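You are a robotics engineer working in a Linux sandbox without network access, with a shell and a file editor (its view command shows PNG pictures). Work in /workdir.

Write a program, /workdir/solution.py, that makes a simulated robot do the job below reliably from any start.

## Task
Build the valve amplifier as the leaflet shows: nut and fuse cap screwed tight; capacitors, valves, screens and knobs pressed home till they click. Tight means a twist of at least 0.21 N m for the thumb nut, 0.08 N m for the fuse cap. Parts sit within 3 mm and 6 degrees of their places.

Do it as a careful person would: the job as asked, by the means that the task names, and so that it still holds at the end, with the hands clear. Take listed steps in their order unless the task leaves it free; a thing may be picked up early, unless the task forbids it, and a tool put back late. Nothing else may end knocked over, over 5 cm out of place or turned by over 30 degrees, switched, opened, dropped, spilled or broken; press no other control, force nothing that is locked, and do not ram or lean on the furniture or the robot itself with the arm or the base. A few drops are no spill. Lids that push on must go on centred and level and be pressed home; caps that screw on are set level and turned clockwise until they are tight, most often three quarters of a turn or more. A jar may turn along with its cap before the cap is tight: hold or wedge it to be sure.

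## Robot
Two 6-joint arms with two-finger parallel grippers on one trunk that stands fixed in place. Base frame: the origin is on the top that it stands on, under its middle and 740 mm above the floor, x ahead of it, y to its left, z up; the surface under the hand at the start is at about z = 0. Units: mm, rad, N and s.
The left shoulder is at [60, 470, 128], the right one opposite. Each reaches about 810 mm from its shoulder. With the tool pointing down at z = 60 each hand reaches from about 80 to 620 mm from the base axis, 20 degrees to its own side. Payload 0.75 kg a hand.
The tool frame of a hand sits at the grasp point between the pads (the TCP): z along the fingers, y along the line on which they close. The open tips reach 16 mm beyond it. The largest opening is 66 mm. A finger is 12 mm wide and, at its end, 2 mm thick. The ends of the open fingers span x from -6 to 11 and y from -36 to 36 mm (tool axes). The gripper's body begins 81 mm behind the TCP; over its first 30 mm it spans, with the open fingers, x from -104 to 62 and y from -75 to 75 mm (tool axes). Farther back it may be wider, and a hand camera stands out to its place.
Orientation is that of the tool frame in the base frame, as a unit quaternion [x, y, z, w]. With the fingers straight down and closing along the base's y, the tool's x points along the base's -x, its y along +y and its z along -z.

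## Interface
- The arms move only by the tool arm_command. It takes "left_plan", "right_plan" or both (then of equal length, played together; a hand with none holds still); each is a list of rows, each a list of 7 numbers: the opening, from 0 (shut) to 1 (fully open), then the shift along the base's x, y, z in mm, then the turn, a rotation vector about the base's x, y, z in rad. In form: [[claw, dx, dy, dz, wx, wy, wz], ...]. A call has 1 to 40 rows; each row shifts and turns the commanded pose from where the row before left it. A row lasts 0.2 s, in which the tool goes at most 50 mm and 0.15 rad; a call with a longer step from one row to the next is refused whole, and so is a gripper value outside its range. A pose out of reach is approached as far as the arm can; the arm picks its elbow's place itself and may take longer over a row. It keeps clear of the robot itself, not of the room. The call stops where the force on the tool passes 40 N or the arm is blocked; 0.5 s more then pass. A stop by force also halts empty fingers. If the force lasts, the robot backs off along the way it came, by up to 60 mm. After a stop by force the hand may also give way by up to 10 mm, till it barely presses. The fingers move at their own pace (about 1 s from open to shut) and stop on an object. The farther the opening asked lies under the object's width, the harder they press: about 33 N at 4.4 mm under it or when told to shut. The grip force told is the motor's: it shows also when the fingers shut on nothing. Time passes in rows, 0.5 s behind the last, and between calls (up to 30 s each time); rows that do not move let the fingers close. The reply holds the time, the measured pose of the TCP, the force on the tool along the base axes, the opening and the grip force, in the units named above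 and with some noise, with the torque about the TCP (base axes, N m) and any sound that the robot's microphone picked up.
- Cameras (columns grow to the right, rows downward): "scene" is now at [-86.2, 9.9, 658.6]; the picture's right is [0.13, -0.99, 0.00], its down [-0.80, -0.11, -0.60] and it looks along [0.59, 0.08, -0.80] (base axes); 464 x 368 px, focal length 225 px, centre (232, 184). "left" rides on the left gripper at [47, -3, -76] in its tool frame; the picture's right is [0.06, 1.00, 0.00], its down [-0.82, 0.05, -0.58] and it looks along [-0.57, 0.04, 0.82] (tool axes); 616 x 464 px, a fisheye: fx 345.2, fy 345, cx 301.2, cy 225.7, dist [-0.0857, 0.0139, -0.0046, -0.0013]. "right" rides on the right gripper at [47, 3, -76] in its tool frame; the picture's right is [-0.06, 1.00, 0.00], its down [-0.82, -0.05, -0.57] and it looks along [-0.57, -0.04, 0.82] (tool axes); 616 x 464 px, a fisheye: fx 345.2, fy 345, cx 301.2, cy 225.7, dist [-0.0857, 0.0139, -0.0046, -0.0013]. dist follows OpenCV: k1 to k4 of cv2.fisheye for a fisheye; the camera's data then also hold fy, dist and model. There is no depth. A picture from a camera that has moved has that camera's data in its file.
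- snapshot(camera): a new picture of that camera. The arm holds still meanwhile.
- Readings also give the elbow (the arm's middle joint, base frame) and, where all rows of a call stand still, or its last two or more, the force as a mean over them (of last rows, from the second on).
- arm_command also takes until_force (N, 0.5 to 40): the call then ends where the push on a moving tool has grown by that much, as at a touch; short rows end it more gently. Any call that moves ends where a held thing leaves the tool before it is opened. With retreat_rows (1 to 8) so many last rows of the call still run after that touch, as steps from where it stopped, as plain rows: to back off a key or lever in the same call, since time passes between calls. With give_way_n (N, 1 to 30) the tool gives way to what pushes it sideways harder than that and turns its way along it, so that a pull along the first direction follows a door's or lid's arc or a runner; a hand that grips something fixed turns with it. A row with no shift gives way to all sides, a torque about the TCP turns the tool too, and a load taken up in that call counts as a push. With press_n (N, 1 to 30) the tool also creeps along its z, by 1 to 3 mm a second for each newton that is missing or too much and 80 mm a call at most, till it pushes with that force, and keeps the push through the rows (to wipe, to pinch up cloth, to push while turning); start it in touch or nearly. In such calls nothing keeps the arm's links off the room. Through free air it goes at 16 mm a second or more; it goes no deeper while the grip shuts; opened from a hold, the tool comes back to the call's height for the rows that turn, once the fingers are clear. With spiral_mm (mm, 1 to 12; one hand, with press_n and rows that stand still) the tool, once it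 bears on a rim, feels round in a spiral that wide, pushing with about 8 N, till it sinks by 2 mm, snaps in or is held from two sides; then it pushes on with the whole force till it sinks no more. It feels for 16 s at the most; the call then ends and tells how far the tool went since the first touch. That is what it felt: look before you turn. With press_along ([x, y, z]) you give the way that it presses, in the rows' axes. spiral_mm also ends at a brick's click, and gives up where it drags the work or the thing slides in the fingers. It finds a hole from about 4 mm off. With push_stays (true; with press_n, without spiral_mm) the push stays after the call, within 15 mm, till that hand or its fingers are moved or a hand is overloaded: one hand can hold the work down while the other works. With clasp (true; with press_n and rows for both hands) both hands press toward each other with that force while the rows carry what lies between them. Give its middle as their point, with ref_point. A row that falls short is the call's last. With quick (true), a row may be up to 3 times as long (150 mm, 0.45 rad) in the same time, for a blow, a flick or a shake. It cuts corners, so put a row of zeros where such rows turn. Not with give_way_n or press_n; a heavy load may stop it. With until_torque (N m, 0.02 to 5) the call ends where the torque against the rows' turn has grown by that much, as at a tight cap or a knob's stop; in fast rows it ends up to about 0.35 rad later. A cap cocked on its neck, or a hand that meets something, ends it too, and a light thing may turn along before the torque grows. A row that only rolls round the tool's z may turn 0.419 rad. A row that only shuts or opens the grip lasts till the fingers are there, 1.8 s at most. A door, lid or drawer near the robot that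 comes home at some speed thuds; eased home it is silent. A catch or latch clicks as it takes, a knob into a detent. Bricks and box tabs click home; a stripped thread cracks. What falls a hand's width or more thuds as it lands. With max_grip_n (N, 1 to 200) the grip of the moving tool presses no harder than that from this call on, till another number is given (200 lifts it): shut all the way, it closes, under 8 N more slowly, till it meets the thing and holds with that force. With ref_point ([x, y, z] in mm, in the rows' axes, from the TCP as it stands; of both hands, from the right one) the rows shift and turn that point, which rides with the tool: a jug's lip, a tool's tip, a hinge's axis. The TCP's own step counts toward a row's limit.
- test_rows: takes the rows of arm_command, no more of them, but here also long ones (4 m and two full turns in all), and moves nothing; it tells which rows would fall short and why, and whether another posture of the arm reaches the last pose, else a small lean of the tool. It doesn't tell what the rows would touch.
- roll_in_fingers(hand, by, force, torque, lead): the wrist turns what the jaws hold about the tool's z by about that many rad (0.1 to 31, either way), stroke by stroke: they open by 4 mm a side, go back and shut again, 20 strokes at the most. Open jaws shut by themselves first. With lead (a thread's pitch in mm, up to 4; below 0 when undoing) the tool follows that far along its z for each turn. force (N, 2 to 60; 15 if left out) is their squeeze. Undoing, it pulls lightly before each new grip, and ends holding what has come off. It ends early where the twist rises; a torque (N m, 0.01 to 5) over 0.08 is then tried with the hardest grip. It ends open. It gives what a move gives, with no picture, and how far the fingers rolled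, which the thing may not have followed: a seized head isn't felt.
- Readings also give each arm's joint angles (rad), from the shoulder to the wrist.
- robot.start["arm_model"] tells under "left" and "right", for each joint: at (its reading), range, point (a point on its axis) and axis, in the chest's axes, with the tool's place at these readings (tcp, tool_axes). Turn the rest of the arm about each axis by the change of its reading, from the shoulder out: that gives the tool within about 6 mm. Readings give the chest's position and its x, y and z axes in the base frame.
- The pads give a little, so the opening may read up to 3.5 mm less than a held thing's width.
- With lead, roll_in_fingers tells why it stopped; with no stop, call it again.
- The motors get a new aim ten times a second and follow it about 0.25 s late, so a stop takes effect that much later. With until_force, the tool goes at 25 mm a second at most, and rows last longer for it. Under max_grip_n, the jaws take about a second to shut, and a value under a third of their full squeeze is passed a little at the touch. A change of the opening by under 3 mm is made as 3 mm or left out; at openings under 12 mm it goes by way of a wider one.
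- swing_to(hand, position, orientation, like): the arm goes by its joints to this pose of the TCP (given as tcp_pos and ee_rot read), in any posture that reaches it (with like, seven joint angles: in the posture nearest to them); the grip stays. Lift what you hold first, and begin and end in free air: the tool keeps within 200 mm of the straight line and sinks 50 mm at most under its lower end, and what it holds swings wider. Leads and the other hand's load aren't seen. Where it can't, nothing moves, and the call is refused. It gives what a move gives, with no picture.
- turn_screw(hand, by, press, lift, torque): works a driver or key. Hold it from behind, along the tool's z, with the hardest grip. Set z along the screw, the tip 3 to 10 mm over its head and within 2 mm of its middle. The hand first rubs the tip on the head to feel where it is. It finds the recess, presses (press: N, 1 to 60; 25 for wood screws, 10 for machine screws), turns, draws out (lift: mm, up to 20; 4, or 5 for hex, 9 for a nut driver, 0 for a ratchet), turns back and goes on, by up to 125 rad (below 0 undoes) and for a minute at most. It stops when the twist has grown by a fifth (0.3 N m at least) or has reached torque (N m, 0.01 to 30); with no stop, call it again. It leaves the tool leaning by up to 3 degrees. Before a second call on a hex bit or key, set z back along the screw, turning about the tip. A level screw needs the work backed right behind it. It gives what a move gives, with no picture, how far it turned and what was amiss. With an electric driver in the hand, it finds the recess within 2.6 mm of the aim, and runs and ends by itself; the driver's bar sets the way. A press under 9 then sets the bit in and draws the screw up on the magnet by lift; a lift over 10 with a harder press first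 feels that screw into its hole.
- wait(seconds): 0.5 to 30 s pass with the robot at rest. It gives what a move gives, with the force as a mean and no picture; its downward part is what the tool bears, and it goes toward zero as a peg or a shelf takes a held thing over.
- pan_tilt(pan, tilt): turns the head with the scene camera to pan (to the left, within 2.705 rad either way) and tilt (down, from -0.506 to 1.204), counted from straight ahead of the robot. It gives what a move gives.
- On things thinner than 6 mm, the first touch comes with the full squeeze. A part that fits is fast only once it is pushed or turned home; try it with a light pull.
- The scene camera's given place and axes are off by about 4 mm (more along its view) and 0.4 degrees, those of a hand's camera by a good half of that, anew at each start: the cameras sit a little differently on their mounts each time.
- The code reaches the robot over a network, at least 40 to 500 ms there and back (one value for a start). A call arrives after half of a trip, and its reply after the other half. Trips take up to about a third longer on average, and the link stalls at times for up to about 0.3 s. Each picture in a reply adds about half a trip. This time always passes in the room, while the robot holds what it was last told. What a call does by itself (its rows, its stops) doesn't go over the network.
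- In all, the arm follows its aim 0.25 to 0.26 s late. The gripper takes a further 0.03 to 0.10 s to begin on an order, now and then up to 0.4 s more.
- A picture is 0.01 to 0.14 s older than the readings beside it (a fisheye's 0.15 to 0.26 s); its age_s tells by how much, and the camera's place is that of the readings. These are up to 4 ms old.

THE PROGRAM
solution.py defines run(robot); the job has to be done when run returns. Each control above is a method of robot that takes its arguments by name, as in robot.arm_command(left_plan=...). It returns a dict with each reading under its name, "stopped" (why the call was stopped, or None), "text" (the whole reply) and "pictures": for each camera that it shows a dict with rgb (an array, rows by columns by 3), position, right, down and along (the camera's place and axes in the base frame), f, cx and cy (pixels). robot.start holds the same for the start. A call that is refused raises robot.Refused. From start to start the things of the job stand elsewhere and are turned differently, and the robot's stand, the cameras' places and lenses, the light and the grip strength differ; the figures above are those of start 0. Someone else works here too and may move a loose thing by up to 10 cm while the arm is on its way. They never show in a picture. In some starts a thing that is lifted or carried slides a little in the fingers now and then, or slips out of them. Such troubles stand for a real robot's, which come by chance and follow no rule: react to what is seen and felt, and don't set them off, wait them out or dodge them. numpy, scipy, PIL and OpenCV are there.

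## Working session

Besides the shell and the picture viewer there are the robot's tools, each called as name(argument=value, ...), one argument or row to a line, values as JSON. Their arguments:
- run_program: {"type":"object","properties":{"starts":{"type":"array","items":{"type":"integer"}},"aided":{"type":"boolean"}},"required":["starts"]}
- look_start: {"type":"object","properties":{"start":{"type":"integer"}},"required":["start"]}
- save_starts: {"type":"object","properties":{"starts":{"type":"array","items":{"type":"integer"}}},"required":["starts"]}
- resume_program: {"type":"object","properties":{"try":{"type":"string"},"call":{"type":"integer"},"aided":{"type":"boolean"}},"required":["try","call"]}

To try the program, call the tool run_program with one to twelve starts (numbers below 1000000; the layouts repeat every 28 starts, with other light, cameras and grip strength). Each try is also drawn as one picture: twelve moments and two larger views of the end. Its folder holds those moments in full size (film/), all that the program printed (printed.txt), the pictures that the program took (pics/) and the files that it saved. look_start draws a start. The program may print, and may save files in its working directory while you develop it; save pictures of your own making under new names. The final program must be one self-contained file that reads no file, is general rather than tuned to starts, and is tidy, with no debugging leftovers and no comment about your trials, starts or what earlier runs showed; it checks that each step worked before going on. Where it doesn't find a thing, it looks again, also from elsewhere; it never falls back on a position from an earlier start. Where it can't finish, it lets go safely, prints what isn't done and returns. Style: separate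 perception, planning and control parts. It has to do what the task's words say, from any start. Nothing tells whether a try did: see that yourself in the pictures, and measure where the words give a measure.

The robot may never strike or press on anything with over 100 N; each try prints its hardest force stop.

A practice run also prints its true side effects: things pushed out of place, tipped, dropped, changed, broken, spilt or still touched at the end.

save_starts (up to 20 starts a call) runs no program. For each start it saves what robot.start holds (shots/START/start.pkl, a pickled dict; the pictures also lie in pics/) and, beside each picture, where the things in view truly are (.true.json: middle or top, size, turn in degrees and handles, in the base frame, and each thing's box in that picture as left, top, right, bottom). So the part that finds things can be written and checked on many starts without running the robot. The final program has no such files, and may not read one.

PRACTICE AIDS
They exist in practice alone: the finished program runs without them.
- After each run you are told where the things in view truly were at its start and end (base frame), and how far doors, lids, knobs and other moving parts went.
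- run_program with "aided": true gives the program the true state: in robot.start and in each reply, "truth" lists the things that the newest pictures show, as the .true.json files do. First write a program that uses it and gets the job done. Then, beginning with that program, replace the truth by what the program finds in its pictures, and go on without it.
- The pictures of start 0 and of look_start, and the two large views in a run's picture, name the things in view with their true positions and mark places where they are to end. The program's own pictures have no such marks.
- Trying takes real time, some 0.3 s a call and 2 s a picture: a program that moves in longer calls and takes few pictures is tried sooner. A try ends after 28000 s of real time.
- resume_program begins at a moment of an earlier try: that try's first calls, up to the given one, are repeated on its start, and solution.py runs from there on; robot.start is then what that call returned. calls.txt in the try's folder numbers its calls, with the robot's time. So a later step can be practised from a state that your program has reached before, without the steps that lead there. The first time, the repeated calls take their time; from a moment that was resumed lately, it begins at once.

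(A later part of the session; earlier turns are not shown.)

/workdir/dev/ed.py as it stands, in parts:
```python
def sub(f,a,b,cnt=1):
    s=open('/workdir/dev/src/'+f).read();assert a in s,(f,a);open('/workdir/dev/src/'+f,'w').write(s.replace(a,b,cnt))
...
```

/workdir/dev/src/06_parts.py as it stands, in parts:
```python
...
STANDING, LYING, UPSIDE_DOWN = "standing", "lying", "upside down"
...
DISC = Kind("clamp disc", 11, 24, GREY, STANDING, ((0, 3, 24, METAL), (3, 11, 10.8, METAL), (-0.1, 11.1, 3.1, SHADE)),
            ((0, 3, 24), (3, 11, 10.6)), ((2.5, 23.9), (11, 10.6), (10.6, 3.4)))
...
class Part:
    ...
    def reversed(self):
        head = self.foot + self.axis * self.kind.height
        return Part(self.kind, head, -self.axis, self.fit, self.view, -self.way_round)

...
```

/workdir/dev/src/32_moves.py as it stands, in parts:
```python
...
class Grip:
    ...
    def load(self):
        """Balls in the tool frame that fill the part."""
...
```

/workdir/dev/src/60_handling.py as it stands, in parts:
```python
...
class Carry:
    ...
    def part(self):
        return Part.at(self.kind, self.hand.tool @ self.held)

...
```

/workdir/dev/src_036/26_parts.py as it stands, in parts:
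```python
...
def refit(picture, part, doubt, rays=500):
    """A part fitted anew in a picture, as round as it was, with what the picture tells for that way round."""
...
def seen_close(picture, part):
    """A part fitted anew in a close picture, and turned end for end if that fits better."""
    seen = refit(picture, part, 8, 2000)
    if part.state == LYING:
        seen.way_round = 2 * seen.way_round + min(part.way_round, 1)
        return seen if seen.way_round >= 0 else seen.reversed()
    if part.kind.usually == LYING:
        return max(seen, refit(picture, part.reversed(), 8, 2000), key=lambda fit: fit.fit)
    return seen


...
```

```bash
cd /workdir/dev/src; cat 40_hand.py; cat ../lib.py ../t68.py ../t131.py
```

```text
# =====================================================================================================
# Control: one hand
# =====================================================================================================

class Trouble(Exception):
    """Something has not worked out."""


class Hand:
    """Moves one arm in calibrated coordinates and keeps its latest readings."""

    ROW_SHIFT, ROW_TURN, ROW_SWING = 45.0, 0.14, 0.13
    PLAY, PLAY_PER_LOAD = np.radians([0.12, 0.28, 0.33, 0.13, 0.15, 0.18]), np.radians([0, 0.08, 0, 0, 0, 0])
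    STIFFNESS = np.array([43.0, 265.0, 227.0, 78.0, 37.0, 10.4]) * 1000    # N mm per rad
    BEARING = 7.0    # N; more than friction feigns

    def __init__(self, rig, side):
        self.rig, self.side = rig, side
        self.model = rig.calibration
        self.arm = self.model.arms[side]
        self.take_readings(rig.robot.start)
        self.aim, self.strain = self.read_pose, np.zeros(6)
        self.claw, self.load, self.balance = 1.0, NO_BALLS, 1.0

    def take_readings(self, reply):
        side = self.side
        rough = np.array(reply[side + "_joint angles"], float)[[0, 1, 3, 4, 5, 6]]
        self.joints = self.arm.refine(rough, np.array(reply[side + "_tcp_pos"], float))
        self.read_pose = self.arm.forward(self.joints)
        self.force = np.array(reply[side + "_ft_force"], float)
        self.gap = float(reply[side + "_finger_gap"])

    @property
    def tool(self):
        """The true pose of the tool."""
        return self.model.tool(self.side, self.joints)

    @property
    def posture(self):
        return self.model.true_joints(self.side, self.joints)

    @property
    def play(self):
        """How far friction makes each joint lag behind its command; the shoulder lags the more, the more it bears."""
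        return self.PLAY + self.PLAY_PER_LOAD * np.abs(self.arm.weight_torques(*self.arm.chain(self.joints)))

    @property
    def parking(self):
        return pose(hand_turn(math.pi), self.arm.shoulder + [220, 0, 130])

    def against_weight(self, joints):
        """The joint command under which the arm's weight lets it hang at these readings."""
        return joints - 850 * self.arm.weight_torques(*self.arm.chain(joints)) / self.STIFFNESS

    def command(self, tool):
        """The commanded pose that truly brings the tool to this pose, friction aside."""
        joints = self.arm.solve(tool)
        if np.isnan(joints).any():
            return tool @ inverse(self.tool) @ self.aim
        return self.arm.forward(self.against_weight(self.model.read_joints(self.side, joints)))

    def find_aim(self):
        """Works out where the command stands from how the arm hangs at rest, unless it bears on something."""
        if self.force[2] < self.BEARING:
            self.aim = self.arm.forward(self.against_weight(self.joints) + self.strain)

    def rows_through(self, poses, pace=1.0):
        """Rows that start gently and lead from the first of these commanded poses through the others."""
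        steps = np.array([step_between(a, b) for a, b in zip(poses, poses[1:])])
        swings = np.nan_to_num(np.abs(np.diff(self.arm.solve(np.array(poses))[:, 1:3], axis=0))).max(1)
        lengths = np.max([np.linalg.norm(steps[:, :3], axis=1) / self.ROW_SHIFT,
                          np.linalg.norm(steps[:, 3:], axis=1) / self.ROW_TURN, swings / self.ROW_SWING], 0) + 1e-9
        ends = np.cumsum(lengths)
        marks = np.cumsum(np.minimum(0.35 * np.arange(1, ends[-1] / pace + 4), pace))
        marks = marks[:np.searchsorted(marks, ends[-1]) + 1]
        rows, here = [], poses[0]
        for mark in marks * ends[-1] / marks[-1]:
            i = min(np.searchsorted(ends, mark), len(steps) - 1)
            there = nudged(poses[i], steps[i] * (1 - (ends[i] - mark) / lengths[i]))
            rows.append(np.r_[self.claw, step_between(here, there)])
            here = there
        return rows

    def roll_rows(self, angle, step=ROW_TURN):
        """Rows that turn the tool about its own axis, clockwise as seen from behind."""
        count = math.ceil(abs(angle) / step + 1e-9)
        return [np.r_[self.claw, 0, 0, 0, self.aim[:3, 2] * angle / count]] * count

    def rows_down(self, depth, speed):
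        return self.rows_through([self.aim, shifted(self.aim, -UP * depth)], speed / 5 / self.ROW_SHIFT)

    def still(self, count):
        return [np.r_[self.claw, np.zeros(6)]] * count

    def send(self, rows, **options):
        """Plays the rows; tells why they were stopped, if they were."""
        while rows:
            now, rows = rows[:40], rows[40:]
            reply = self.rig.call("arm_command", **{self.side + "_plan": [row.tolist() for row in now]}, **options)
            aims, play = [self.aim], self.play
            for row in now:
                aims.append(nudged(aims[-1], row[1:]))
            for change in np.nan_to_num(np.diff(self.arm.solve(np.array(aims)), axis=0)):
                self.strain = np.clip(self.strain + change, -play, play)
            self.aim = aims[-1]
            if "row's line" in reply["text"]:
                way = unit(step_between(aims[0], aims[-1])[:3])
                self.aim = shifted(self.aim, way * (step_between(self.aim, self.read_pose)[:3] @ way))
                break
            if reply["stopped"] or "out of reach" in reply["text"]:
                self.aim, self.strain = self.read_pose, np.zeros(6)
                break
        if "left the tool" in reply["text"] and not self.rig.latched:
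            raise Trouble("the part has slipped out of the fingers")
        return reply["stopped"]

    def go(self, goal, speed=60.0, rest=2, push=0.0, **options):
        """Goes straight to a goal, first taking up the play of the joints that turn back.

        The joints are soft: with a push, in N straight down, the command leads by just what they give under it.
        """
        wanted, pace = self.command(goal), speed / 5 / self.ROW_SHIFT
        joints = self.arm.solve(wanted)
        if np.isnan(joints + self.arm.solve(self.aim)).any():
            return self.send(self.rows_through([self.aim, wanted], pace) + self.still(rest), **options)
        _, points, axes = self.arm.chain(self.posture)
        give = np.cross(axes, goal[:3, 3] - points) @ (-UP * push) / self.STIFFNESS
        change = joints + give - self.against_weight(self.joints)
        slack = (np.sign(change) * self.play - self.strain) * np.minimum(np.abs(change) / self.play, 1)
        taut = self.arm.forward(self.arm.solve(self.aim) + slack)
        end = self.arm.forward(joints + give + self.strain + slack)
        rows = self.rows_through([self.aim, taut]) + self.rows_through([taut, end], pace)
        return self.send(rows + self.still(rest), **options)

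    def correct(self, goal, speed=60.0, rest=2, **options):
        """Goes to a goal from rest in free air, allowing for how far the arm now hangs off its command."""
        self.find_aim()
        return self.go(goal, speed, rest, **options)

    def relax(self):
        """Takes the command back to where the arm stands, so that it stays there when it lets go of something fixed."""
        self.send(self.rows_through([self.aim, self.arm.forward(self.against_weight(self.joints))]) + self.still(2))
        self.strain = np.zeros(6)

    def settle(self, goal, sideways, upwards):
        """Corrects in free air until the tool is within so many mm of the goal, or comes no nearer."""
        for _ in range(5):
            miss = step_between(self.tool, goal)
            if np.hypot(*miss[:2]) < sideways and abs(miss[2]) < upwards and np.linalg.norm(miss[3:]) < 0.02:
                break
            self.correct(shifted(goal, -UP * miss[2] * (abs(miss[2]) < upwards)))
        note('   settled', _, step_between(self.tool, goal)[:3], np.degrees(step_between(self.tool, goal)[3:]))
        miss = step_between(self.tool, goal)
        if np.hypot(*miss[:2]) > sideways + 4 or abs(miss[2]) > upwards + 12:
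            raise Trouble(f"the {self.side} hand does not get where it is to be")

    def make_up(self, goal, speed):
        """Steps on down by what the arm has fallen short of a goal; tells whether it bears on something."""
        for _ in range(4):
            short = self.tool[2, 3] - goal[2, 3]
            if short < 1.5 or self.force[2] > self.BEARING:
                break
            self.send(self.rows_down(min(short, 4), speed) + self.still(2))
            if self.tool[2, 3] - goal[2, 3] > short - 0.5 and self.force[2] > self.BEARING - 2:
                return True
        return self.force[2] > self.BEARING

    def rise(self, height, speed=90.0):
        """Goes straight up, as far as the arm reaches."""
        heights = [h for h in np.arange(height, 10, -5) if self.arm.ease(shifted(self.tool, UP * h)) > -0.1]
        self.go(shifted(self.tool, UP * max(heights, default=10)), speed, 0)

    def touch_down(self, depth):
        """Lowers the tool slowly, by at most so many mm, till it meets something."""
        self.send(self.rows_down(depth, 15), until_force=self.BEARING)

    def roll_to(self, spin):
        """The roll that takes the last joint to this angle."""
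        return self.arm.sign * (self.posture[5] - spin)

    def twist(self, angle, step, torque):
        """Rolls clockwise by at most this angle; tells whether it has met this torque."""
        return "torque grew" in (self.send(self.roll_rows(angle, step), until_torque=torque) or "")

    def open_to(self, gap):
        self.claw = min(gap / MAX_GAP, 1.0)
        self.send(self.still(2))

    def shut(self):
        self.claw = 0.0
        self.send(self.still(3))

    def travel(self, goal, *then, rest=0):
        """Goes to a posture on a clear path and straight on through further tool poses; if stopped, more warily."""
        balls = hand_balls(max(self.gap, self.claw * MAX_GAP), self.load)
        for margin, pace in ((22, 1.0), (45, 0.6), (70, 0.4)):
            path = transit(self.rig.room, self.arm, self.posture, goal, balls, margin)
            self.find_aim()
            poses = [self.command(tool) for tool in (*map(self.arm.forward, path), *then)]
            stopped = self.send(self.rows_through([self.aim] + poses, pace) + self.still(rest))
            if not stopped and np.linalg.norm(self.aim[:3, 3] - poses[-1][:3, 3]) < 15:
                return
            note('TRAVEL STOP', margin)
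            self.rise(25, 50.0)
        raise Trouble(f"the {self.side} arm finds no free way")

    def come_over(self, tool, height):
        """Travels to a tool pose by way of one above it."""
        heights = [h for h in np.linspace(height, 0, 5) if self.arm.ease(shifted(tool, UP * h)) > -0.1]
        goal = self.arm.solve(shifted(tool, UP * max(heights, default=0)))
        if np.isnan(goal).any():
            raise Trouble(f"the {self.side} arm does not reach that far")
        self.travel(goal, tool, rest=2)

    def park(self):
        if np.linalg.norm(self.tool[:3, 3] - self.parking[:3, 3]) > 40:
            self.travel(self.arm.solve(self.parking))

    def look(self):
        picture = Picture(self.rig.call("snapshot", camera=self.side)["pictures"][self.side], self.balance)
        picture.taken = self.side, self.joints, self.gap
        self.rig.place(picture)
        return picture


class Rig:
    """The robot: its calibration, its hands, its head and its ear."""

    def __init__(self, robot):
        self.robot = robot
        self.calibration = Calibration()
        self.room, self.latched = None, False
        self.hands = {side: Hand(self, side) for side in SIDES}

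    def call(self, control, **arguments):
        try:
            reply = getattr(self.robot, control)(**arguments)
        except self.robot.Refused as refusal:
            raise Trouble(f"the robot refuses: {refusal}") from refusal
        for side, hand in self.hands.items():
            if side + "_tcp_pos" in reply:
                hand.take_readings(reply)
        sounds = str(reply.get("heard"))
        latest = max(("snap", "click", "pop"), key=sounds.rfind)
        if latest in sounds:
            self.latched = latest != "pop"
        return reply

    def use(self, side):
        """That hand, with the other one out of its way."""
        for other, hand in self.hands.items():
            if other != side:
                hand.park()
        return self.hands[side]

    def place(self, picture):
        """Gives a hand camera's picture its pose by the present calibration."""
        side, joints, gap = picture.taken
        tool = self.calibration.tool(side, joints)
        picture.place = tool @ self.calibration.mount(side)
        picture.block_fingers(tool, gap)

    def overview(self):
        data = self.call("snapshot", camera="scene")["pictures"]["scene"]
        table = np.stack(np.meshgrid(np.arange(100, 420, 8.0), np.arange(-420, 420, 8.0), [0]), -1).reshape(-1, 3)
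        return Picture(data, white_balance(Picture(data), table))
import build,pickle,json,time,sys
exec(compile(build.source(),'lib_src','exec'))
def note(*a,**k): pass
_Picture=Picture
def Picture(data,place=None,balance=1.0):
    p=_Picture(data,balance)
    if place is not None: p.place=place
    return p
from tools import sheet,load,snaps
np.set_printoptions(precision=2,suppress=True,linewidth=170)
def truth(s):
    seen={}
    for c in ['scene','left','right']:
        for t in json.load(open(f'/workdir/shots/{s%28}/pics/000_{c}.true.json'))['things']: seen[(t['name'],tuple(t['centre']))]=t
    return list(seen.values())
def given(d):
    u,_,vt=np.linalg.svd(np.array([d['right'],d['down'],d['along']]).T);return pose(u@vt,d['position'])
def session(run):
    D=load(run);C=Calibration();C.__dict__.update({k:v for k,v in D['cal'].items() if k!='arms'})
    room=Room(C,D['leaflet'],D.get('wall',2000));pics=[]
    for i,e in enumerate(D['log']):
        if 'joints' in e:
            T=C.tool(e['side'],e['joints']);P=Picture(e['data'],T@C.mount(e['side']),e.get('balance',1.0));P.block_fingers(T,e['gap']);P.taken=e['side'],e['joints'],e['gap'];P.tag=e['tag'];P.index=i+1;P.tool=T;pics.append(P)
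    return D,C,room,pics
RUNS=['008_start0','008_start12','008_start25']+['009_start%d'%s for s in (1,15,22,9,18,23,27,2,19,7)]
NAMES={'ring transformer':TRANSFORMER,'clamp disc':DISC,'fuse':FUSE_STAND,'thumb nut':NUT,'blue capacitor':CAPACITOR,'red rectifier valve':RED_VALVE,'large black valve':BLACK_VALVE,'small green valve':GREEN_VALVE,'valve screen':SCREEN,'red knob':RED_KNOB,'blue knob':BLUE_KNOB,'yellow knob':YELLOW_KNOB,'fuse cap':FUSE_CAP}
def true_parts(s): return [(NAMES[t['name']],np.array(t['centre'],float)) for t in truth(s) if t['name'] in NAMES]
from lib import *
KINDS={k.name:k for k in (*KIT,FUSE,EMPTY_STAND)}
def state(run,call):
    D,C,room,pics=session(run);snap=[x for x in D['log'][:call] if 'parts' in x][-1]
    room.bare=D['bare'];room.parts=[Part(KINDS[n],f,a,way_round=1.0) for n,f,a in snap['parts']];room.filled=[s for s in STEPS if s.name in snap['filled']]
    room.update_clutter();return D,C,room,pics
if __name__=='__main__':
  for run,call,kind in (('019_start313',222,FUSE_CAP),('019_start318',488,GREEN_VALVE)):
    D,C,room,pics=state(run,call);part=room.loose(kind)[0];seat=STEPS[len(room.filled)]
    print(run,part.middle,part.axis,C.chassis[:2,3],room.leaflet[:2,3],room.leaflet[:2,0],'true at start',[c for k,c in true_parts(int(run[-3:])) if k is kind])
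    print('furn',room.from_furniture(part.middle[None]),'clutter',room.from_clutter(part.middle[None]),[(p.kind.name,p.middle) for p in room.parts if p is not part and np.linalg.norm(p.middle-part.middle)<90])
    P=MovePlanner(room,part,seat,[])
    for side in SIDES:
        arm=C.arms[side]
        for slant in UPRIGHT_SLANTS+RAISING_SLANTS+RELAYING_SLANTS:
            grip=Grip(kind,slant);tools=part.frame@SPINS@grip.tool
            roll=np.abs(tools[...,2,1]);us=(tools[...,2,2]<(-0.55 if slant>0 else -0.45))&(roll<0.51)
            if not us.any(): continue
            tools=tools[us];ease=np.minimum(arm.ease(tools),arm.ease(shifted(tools,UP*50))+0.05)
            if ease.max()<-0.3: continue
            ok=ease>0
            th,tb=room.clearances(tools,BODY_BALLS,P.cylinders);body=np.minimum(th.min(-1),tb.min(-1));fc=P.finger_costs(tools,grip)[0]
            c=P.rate(arm,grip,part.frame[None],50)[0]
            there=P.rate(arm,grip,seat.frame(C.chassis,seat.home)[None],seat.clear-seat.home+15,at_seat=True)[0]
            print(side,slant,'ease %.2f'%ease.max(),ok.sum(),'body',body[ok].max() if ok.any() else body.max(),'fing',fc[ok].min() if ok.any() else '',c,'seat',there)
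from lib import *
import glob,re
def both(P,part):
    a=refit(P,part,8,2000);b=refit(P,part.reversed(),8,2000);return a,b
for run in [d.split('/')[-1] for d in sorted(glob.glob('/workdir/runs/0[23][56]_start*'))]:
    D,C,room,pics=session(run);out=[]
    for P in pics:
        e=D['log'][P.index-1];t=[t for t in e.get('truth',[]) if t[0]=='clamp disc']
        if not t or t[0][1][2]>10: continue
        c=np.array(t[0][1],float);d=np.linalg.norm(c-P.eye)
        if (P.tag=='look clamp disc' or (t[0][2]==180 and d<330)) and P.sees(c[None])[0]:
            up=-1 if t[0][2]==180 else 1;a,b=both(P,Part(DISC,c*[1,1,0]+UP*5.5*(1-up),UP*up));out.append('%s%.0f: %.2f/%.2f'%('U' if up<0 else '',d,a.fit,b.fit))
    print(run[:3],run[-3:],*out,end=' | ')
```

```bash
cd /workdir/dev; sed -i "s#0\[23\]\[56\]_start#036_start#" t131.py; OMP_NUM_THREADS=1 timeout 500 python3 t131.py; echo; cat dbg_screw.py; cat mock.py | head -60
```

```text
036 392 183: 0.98/0.83 | 036 396 180: 0.97/0.79 184: 0.97/0.87 U201: 0.87/0.87 U322: 0.91/0.81 U295: 0.90/0.78 U319: 0.83/0.64 U270: 0.93/0.79 U306: 0.73/0.58 | 036 397 181: 0.17/0.08 | 036 398 182: 0.98/0.81 | 036 403 181: 0.98/0.81 | 036 414 174: 0.94/0.79 | 036 418 180: 0.93/0.79 194: 0.95/0.82 | 036 419 183: 0.94/0.80 | 036 421 190: 0.96/0.80 197: 0.96/0.85 U242: 0.93/0.78 U317: 0.94/0.92 U310: 0.94/0.74 U300: 0.92/0.92 | 036 434 179: 0.92/0.76 182: 0.93/0.80 | 
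# ---- only the first steps, with a poor regrip forced now and then
STEPS=STEPS[:5];SHARE=0.65
RND=random.SystemRandom();TEST=dict(n=0,at=[RND.randint(1,7),RND.randint(9,12)] if RND.random()<SHARE else [],armed=False)
_regrip=Fitting.regrip;_shut=Hand.shut
def regrip(self,start,height):
    TEST['n']+=1;TEST['armed']=TEST['n'] in TEST['at']
    try: return _regrip(self,start,height)
    finally: TEST['armed']=False
def shut(self):
    if TEST['armed']:
        x,z=RND.choice([-1,1])*RND.uniform(4,8),RND.uniform(5,12);note('EXERCISE astray',x,z)
        self.correct(shifted(self.tool,self.tool[:3,0]*x+UP*z))
    _shut(self)
Fitting.regrip=regrip;Hand.shut=shut
"""Dry run of solution.py on a kinematic mock, to catch Python errors."""
import sys,os,pickle,random
src=open('/workdir/solution.py').read();exec(compile(src,'solution.py','exec'))
sys.path.insert(0,'/workdir/dev');from tools import load
run_name=sys.argv[1];D=load(run_name);os.makedirs('/tmp/mock',exist_ok=True);os.chdir('/tmp/mock');open('notes.txt','w')
class Robot:
    class Refused(Exception): pass
    def __init__(s):
        s.start=pickle.load(open('/workdir/shots/%d/start.pkl'%(int(run_name.split('start')[1])%28),'rb'));s.t=0;s.arms={h:Kinematics(h) for h in SIDES}
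        s.q={h:np.array(s.start[h+'_joint angles'])[[0,1,3,4,5,6]] for h in SIDES};s.aim={h:s.arms[h].forward(s.q[h]) for h in SIDES};s.gap={h:66. for h in SIDES};s.width=20;s.turned=0
    def reply(s,stopped=None,text=''):
        r=dict(t=s.t,stopped=stopped,text=text,pictures=s.start['pictures'])
        for h in SIDES: r.update({h+'_joint angles':np.insert(s.q[h],2,0).round(3),h+'_tcp_pos':s.arms[h].forward(s.q[h])[:3,3],h+'_ft_force':[0,0,0],h+'_moment':[0,0,0],h+'_finger_gap':s.gap[h]})
        return r
    def snapshot(s,camera): s.t+=.4;return s.reply()
    def pan_tilt(s,pan,tilt): return s.reply()
    def wait(s,seconds): return s.reply()
    def arm_command(s,left_plan=None,right_plan=None,**o):
        text='';s.t+=.8
        for h,pl in (('left',left_plan),('right',right_plan)):
            if pl is None: continue
            assert 1<=len(pl)<=40
            for i,r in enumerate(pl):
                r=np.array(r);assert np.isfinite(r).all() and 0<=r[0]<=1 and np.linalg.norm(r[1:4])<=50
                w=np.linalg.norm(r[4:]);assert w<=.15 or (w<=.419 and not r[1:4].any() and np.linalg.norm(np.cross(unit(r[4:]),s.aim[h][:3,2]))<.01),r
                if 'until_torque' in o and s.turned>30: s.aim[h]=s.arms[h].forward(s.q[h]);return s.reply('the torque grew','')
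                s.aim[h]=nudged(s.aim[h],r[1:]);s.t+=.2;q=s.arms[h].solve(s.aim[h])
                if np.isnan(q).any() or (q<Kinematics.LOW).any() or (q>Kinematics.HIGH).any(): print('out of reach',h,q);text='out of reach';continue
                tq=s.arms[h].weight_torques(*s.arms[h].chain(q));q=q+850*tq/Hand.STIFFNESS;pl_=Hand.PLAY+Hand.PLAY_PER_LOAD*np.abs(tq)*.9;s.q[h]=np.clip(s.q[h],q-pl_,q+pl_);s.gap[h]=r[0]*66 if r[0] else s.width-1
                if o.get('until_force',99)<10 and i==4: return s.reply('force',"on the row's line")
                if 'until_torque' in o:
                    s.turned+=w
                    if s.turned>30: s.aim[h]=s.arms[h].forward(s.q[h]);return s.reply('the torque grew','')
            if text or 'press_n' in o: s.aim[h]=s.arms[h].forward(s.q[h])
        return s.reply(None,text)|({'heard':'snap'} if random.random()<.3 else {})
robot=Robot();KINDS={k.name:k for k in KIT}
def survey(self):
    self.model.__dict__.update({k:v for k,v in D['cal'].items() if k!='arms'});room=self.room=self.rig.room=Room(self.model,D['leaflet'],D.get('wall',2000))
    for hand in self.rig.hands.values(): hand.correct(hand.parking,200,0)
    room.parts=[Part(KINDS[n],f,a,fit,1,1) for n,f,a,fit,w in pickle.load(open(f'/workdir/dev/stock_{run_name}.pkl','rb'))]
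    for e in D['log']:
        if 'joints' in e:
            P=Picture(e['data']);P.taken=e['side'],e['joints'],e['gap'];self.rig.place(P);room.bare|=bare_cells(P,room.cells)
    room.update_clutter();spots=room.cells[::4,::4].reshape(-1,3)+UP*10;self.spots=spots[room.in_work_area(spots)]
    for side,hand in self.rig.hands.items(): self.set_up_camera(hand)
Scout.survey=survey
def refit(picture,part,doubt,rays=500):
    if part.state!=UPSIDE_DOWN: robot.width=HOLDS[payload(part).kind][0];robot.turned=0
    return Part(part.kind,part.foot,part.axis,.8 if part.state!=UPSIDE_DOWN else 0,1,1)
def track_chassis(picture,camera,*a): return camera,np.eye(6)*100,1.0
def fit_edges(picture,kind,frame,*a): return frame
def seen_close(picture,part): return refit(picture,part,8)
if os.path.exists('/workdir/dev/mock_more.py'): exec(open('/workdir/dev/mock_more.py').read())
run(robot);print('t',robot.t)
```

```bash
cd /workdir/dev; cat > e_tmp.py <<'EOF'
from ed import *
sub('26_parts.py','''    if part.kind.usually == LYING:
        return max(seen, refit(picture, part.reversed(), 8, 2000), key=lambda fit: fit.fit)
    return seen
''','''    if part.kind.usually == LYING or part.kind is DISC:
        other = refit(picture, part.reversed(), 8, 2000)
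        return other if other.fit > seen.fit + 0.05 * (part.kind is DISC) else seen
    return seen
''')
EOF
python3 e_tmp.py; cd /workdir/runs; for d in 0[12]*_start* 03*_start*; do f=$d/notes.txt; [ -f $f ] || continue; awk -v d=$d '/=====/{step=$4" "$5} /slipped out|not in the fingers/{ if ($0 ~ /TROUBLE/) print d, step, $0}' $f; done | grep -v exercise | cut -c1-130 | tail -60; ls -d 0*_start* | cut -c1-3 | uniq -c | tr '\n' ' '
```

```text
015_start101 V6  [750 1476s] TROUBLE the black valve is not in the fingers
015_start101 V6  [767 1501s] TROUBLE the black valve is not in the fingers
015_start102 thumb nut [101 205s] TROUBLE the thumb nut is not in the fingers
015_start102 thumb nut [168 331s] TROUBLE the thumb nut is not in the fingers
015_start104 thumb nut [152 362s] TROUBLE the thumb nut is not in the fingers
015_start104 fuse cap [190 442s] TROUBLE the fuse cap is not in the fingers
015_start105 thumb nut [165 322s] TROUBLE the thumb nut is not in the fingers
015_start105 V5  [747 1372s] TROUBLE the black valve is not in the fingers
015_start105 V5  [764 1402s] TROUBLE the black valve is not in the fingers
015_start108 TONE  [772 1461s] TROUBLE the blue knob is not in the fingers
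015_start108 TONE  [789 1480s] TROUBLE the blue knob is not in the fingers
015_start108 TONE  [804 1501s] TROUBLE the blue knob is not in the fingers
015_start115 thumb nut [157 361s] TROUBLE the thumb nut is not in the fingers
015_start116 thumb nut [157 347s] TROUBLE the thumb nut is not in the fingers
015_start116 V4  [490 1007s] TROUBLE the green valve is not in the fingers
015_start116 V4  [507 1033s] TROUBLE the green valve is not in the fingers
015_start116 V4  [524 1060s] TROUBLE the green valve is not in the fingers
019_start316 V1  [678 1369s] TROUBLE the part has slipped out of the fingers
019_start316 GAIN  [860 1736s] TROUBLE the part has slipped out of the fingers
019_start318 transformer  [57 164s] TROUBLE the part has slipped out of the fingers
024_start321 fuse cap [266 547s] TROUBLE the fuse cap is not in the fingers
024_start322 thumb nut [111 243s] TROUBLE the thumb nut is not in the fingers
024_start323 V6  [1046 2141s] TROUBLE the black valve is not in the fingers
024_start323 V6  [1055 2160s] TROUBLE the black valve is not in the fingers
024_start323 V6  [1063 2176s] TROUBLE the black valve is not in the fingers
024_start323 V6  [1071 2193s] TROUBLE the black valve is not in the fingers
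024_start323 V6  [1080 2210s] TROUBLE the black valve is not in the fingers
024_start323 V6  [1088 2226s] TROUBLE the black valve is not in the fingers
024_start324 fuse cap [246 565s] TROUBLE the fuse cap is not in the fingers
024_start324 fuse cap [269 601s] TROUBLE the fuse cap is not in the fingers
024_start324 fuse cap [284 622s] TROUBLE the fuse cap is not in the fingers
024_start327 V1  [775 1520s] TROUBLE the red valve is not in the fingers
024_start330 thumb nut [121 267s] TROUBLE the thumb nut is not in the fingers
024_start330 V1  [907 1834s] TROUBLE the red valve is not in the fingers
024_start331 C1  [275 589s] TROUBLE the capacitor is not in the fingers
024_start335 fuse cap [227 457s] TROUBLE the fuse cap is not in the fingers
024_start345 transformer  [65 180s] TROUBLE the ring transformer is not in the fingers
024_start345 fuse  [277 636s] TROUBLE the fuse is not in the fingers
024_start345 fuse  [287 655s] TROUBLE the fuse is not in the fingers
024_start345 fuse  [297 677s] TROUBLE the fuse is not in the fingers
024_start345 fuse  [310 711s] TROUBLE the fuse is not in the fingers
024_start345 fuse  [321 731s] TROUBLE the fuse is not in the fingers
025_start373 thumb nut [120 256s] TROUBLE the part has slipped out of the fingers
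025_start376 transformer  [57 162s] TROUBLE the ring transformer is not in the fingers
025_start379 V3  [497 1086s] TROUBLE the green valve is not in the fingers
025_start386 transformer  [57 184s] TROUBLE the ring transformer is not in the fingers
025_start391 C2  [467 1100s] TROUBLE the capacitor is not in the fingers
026_start396 fuse cap [256 616s] TROUBLE the fuse cap is not in the fingers
026_start397 V4  [532 1245s] TROUBLE the green valve is not in the fingers
026_start401 transformer  [60 162s] TROUBLE the ring transformer is not in the fingers
026_start404 transformer  [61 160s] TROUBLE the ring transformer is not in the fingers
036_start392 thumb nut [113 258s] TROUBLE the thumb nut is not in the fingers
036_start396 clamp disc [85 197s] TROUBLE the part has slipped out of the fingers
036_start396 clamp disc [99 221s] TROUBLE the part has slipped out of the fingers
036_start397 transformer  [58 158s] TROUBLE the part has slipped out of the fingers
036_start418 clamp disc [77 196s] TROUBLE the part has slipped out of the fingers
036_start418 thumb nut [111 264s] TROUBLE the part has slipped out of the fingers
036_start421 clamp disc [86 215s] TROUBLE the part has slipped out of the fingers
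036_start421 clamp disc [102 248s] TROUBLE the part has slipped out of the fingers
036_start434 clamp disc [77 193s] TROUBLE the part has slipped out of the fingers
      1 002       1 004       3 005       4 006       1 007       3 008      10 009       1 010       2 011       2 012       3 013       4 014       9 015      10 019       1 020       1 021       1 022       1 023      12 024      12 025      12 026      12 027       1 028       1 029       1 030       1 031       1 032       1 033       1 034      12 035      10 036 
```

```bash
cd /workdir/dev; python3 - <<'EOF'
import json
T=json.load(open('/workdir/shots/3/pics/000_scene.true.json'))
print({k:v for k,v in T.items() if k!='things'})
for t in T['things']:
    print({k:v for k,v in t.items() if k not in('box',)})
EOF
python3 - <<'EOF'
import pickle
for n,f,a,fit,w in pickle.load(open('/workdir/dev/stock_009_start22.pkl','rb')):
    import numpy as np
    if abs(a[2])<.5: print(n,f.round(),round(np.degrees(np.arctan2(a[1],a[0]))))
import json
for t in json.load(open('/workdir/shots/22/pics/000_scene.true.json'))['things']:
    if t.get('tilt'): print(t['name'],t['centre'],t.get('yaw'),t.get('tilt'),t.get('foot_top_z'))
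EOF
```

```text
{'time_s': 0.0}
{'name': 'amplifier chassis', 'centre': [298.0, 0.0, 46.0], 'size': [320.0, 200.0, 92.0], 'yaw': -90.0, 'tilt': 0, 'foot_top_z': [0.0, 92.0]}
{'name': 'ring transformer', 'centre': [601.0, 290.0, 15.0], 'size': [58.0, 58.0, 30.0], 'yaw': -89.0, 'tilt': 0, 'foot_top_z': [0.0, 30.0]}
{'name': 'clamp disc', 'centre': [177.0, 319.0, 6.0], 'size': [48.0, 48.0, 11.0], 'yaw': 179.0, 'tilt': 0, 'foot_top_z': [0.0, 11.0]}
{'name': 'fuse', 'centre': [269.0, -200.0, 20.0], 'size': [6.0, 6.0, 32.0], 'yaw': -89.0, 'tilt': 0, 'foot_top_z': [4.0, 36.0]}
{'name': 'thumb nut', 'centre': [458.0, -306.0, 7.0], 'size': [28.0, 28.0, 14.0], 'yaw': 173.0, 'tilt': 0, 'foot_top_z': [0.0, 14.0]}
{'name': 'blue capacitor', 'centre': [354.0, -230.0, 15.0], 'size': [30.0, 30.0, 46.0], 'yaw': 114.0, 'tilt': 90, 'foot_top_z': [0.0, 30.0]}
{'name': 'blue capacitor', 'centre': [249.0, -267.0, 15.0], 'size': [30.0, 30.0, 46.0], 'yaw': 4.0, 'tilt': 90, 'foot_top_z': [0.0, 30.0]}
{'name': 'red rectifier valve', 'centre': [463.0, -242.0, 13.0], 'size': [26.0, 26.0, 62.0], 'yaw': -7.0, 'tilt': 90, 'foot_top_z': [0.0, 26.0]}
{'name': 'large black valve', 'centre': [346.0, 302.0, 16.0], 'size': [31.0, 31.0, 80.0], 'yaw': -23.0, 'tilt': 90, 'foot_top_z': [0.0, 31.0]}
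{'name': 'large black valve', 'centre': [55.0, 128.0, 16.0], 'size': [31.0, 31.0, 80.0], 'yaw': -122.0, 'tilt': 90, 'foot_top_z': [0.0, 31.0]}
{'name': 'small green valve', 'centre': [435.0, 64.0, 10.0], 'size': [20.0, 20.0, 46.0], 'yaw': -115.0, 'tilt': 88, 'foot_top_z': [-1.0, 20.0]}
{'name': 'valve screen', 'centre': [361.0, -335.0, 15.0], 'size': [29.0, 29.0, 52.0], 'yaw': -95.0, 'tilt': 90, 'foot_top_z': [0.0, 29.0]}
{'name': 'small green valve', 'centre': [83.0, -202.0, 10.0], 'size': [20.0, 20.0, 46.0], 'yaw': -115.0, 'tilt': 88, 'foot_top_z': [-1.0, 20.0]}
{'name': 'valve screen', 'centre': [466.0, 409.0, 15.0], 'size': [29.0, 29.0, 52.0], 'yaw': -60.0, 'tilt': 90, 'foot_top_z': [0.0, 29.0]}
{'name': 'small green valve', 'centre': [269.0, 390.0, 10.0], 'size': [20.0, 20.0, 46.0], 'yaw': -142.0, 'tilt': 88, 'foot_top_z': [-1.0, 20.0]}
{'name': 'valve screen', 'centre': [272.0, -365.0, 15.0], 'size': [29.0, 29.0, 52.0], 'yaw': -125.0, 'tilt': 90, 'foot_top_z': [0.0, 29.0]}
capacitor [152.  46.  15.] -134
valve screen [ 330. -261.   14.] -109
capacitor [ 244. -260.   15.] -172
valve screen [ 476. -281.   14.] -15
valve screen [ 84. 153.  14.] -138
black valve [505. 392.  16.] 128
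black valve [343. 190.  15.] 84
green valve [458. 231.  10.] 88
red valve [ 313. -224.   13.] 33
green valve [ 416. -215.   10.] 108
green valve [594. 259.  10.] -98
blue capacitor [224.0, -264.0, 15.0] -87.0 90 [0.0, 30.0]
blue capacitor [135.0, 29.0, 15.0] -45.0 90 [0.0, 30.0]
red rectifier valve [340.0, -208.0, 13.0] -146.0 90 [0.0, 26.0]
large black valve [475.0, 426.0, 16.0] -52.0 90 [0.0, 31.0]
large black valve [344.0, 231.0, 16.0] -95.0 90 [0.0, 31.0]
small green valve [455.0, 257.0, 10.0] -90.0 88 [-1.0, 20.0]
valve screen [502.0, -289.0, 15.0] 166.0 90 [0.0, 29.0]
small green valve [410.0, -193.0, 10.0] -70.0 88 [-1.0, 20.0]
valve screen [61.0, 135.0, 15.0] 43.0 90 [0.0, 29.0]
small green valve [586.0, 241.0, 10.0] 81.0 88 [-1.0, 20.0]
valve screen [324.0, -286.0, 15.0] 72.0 90 [0.0, 29.0]
```

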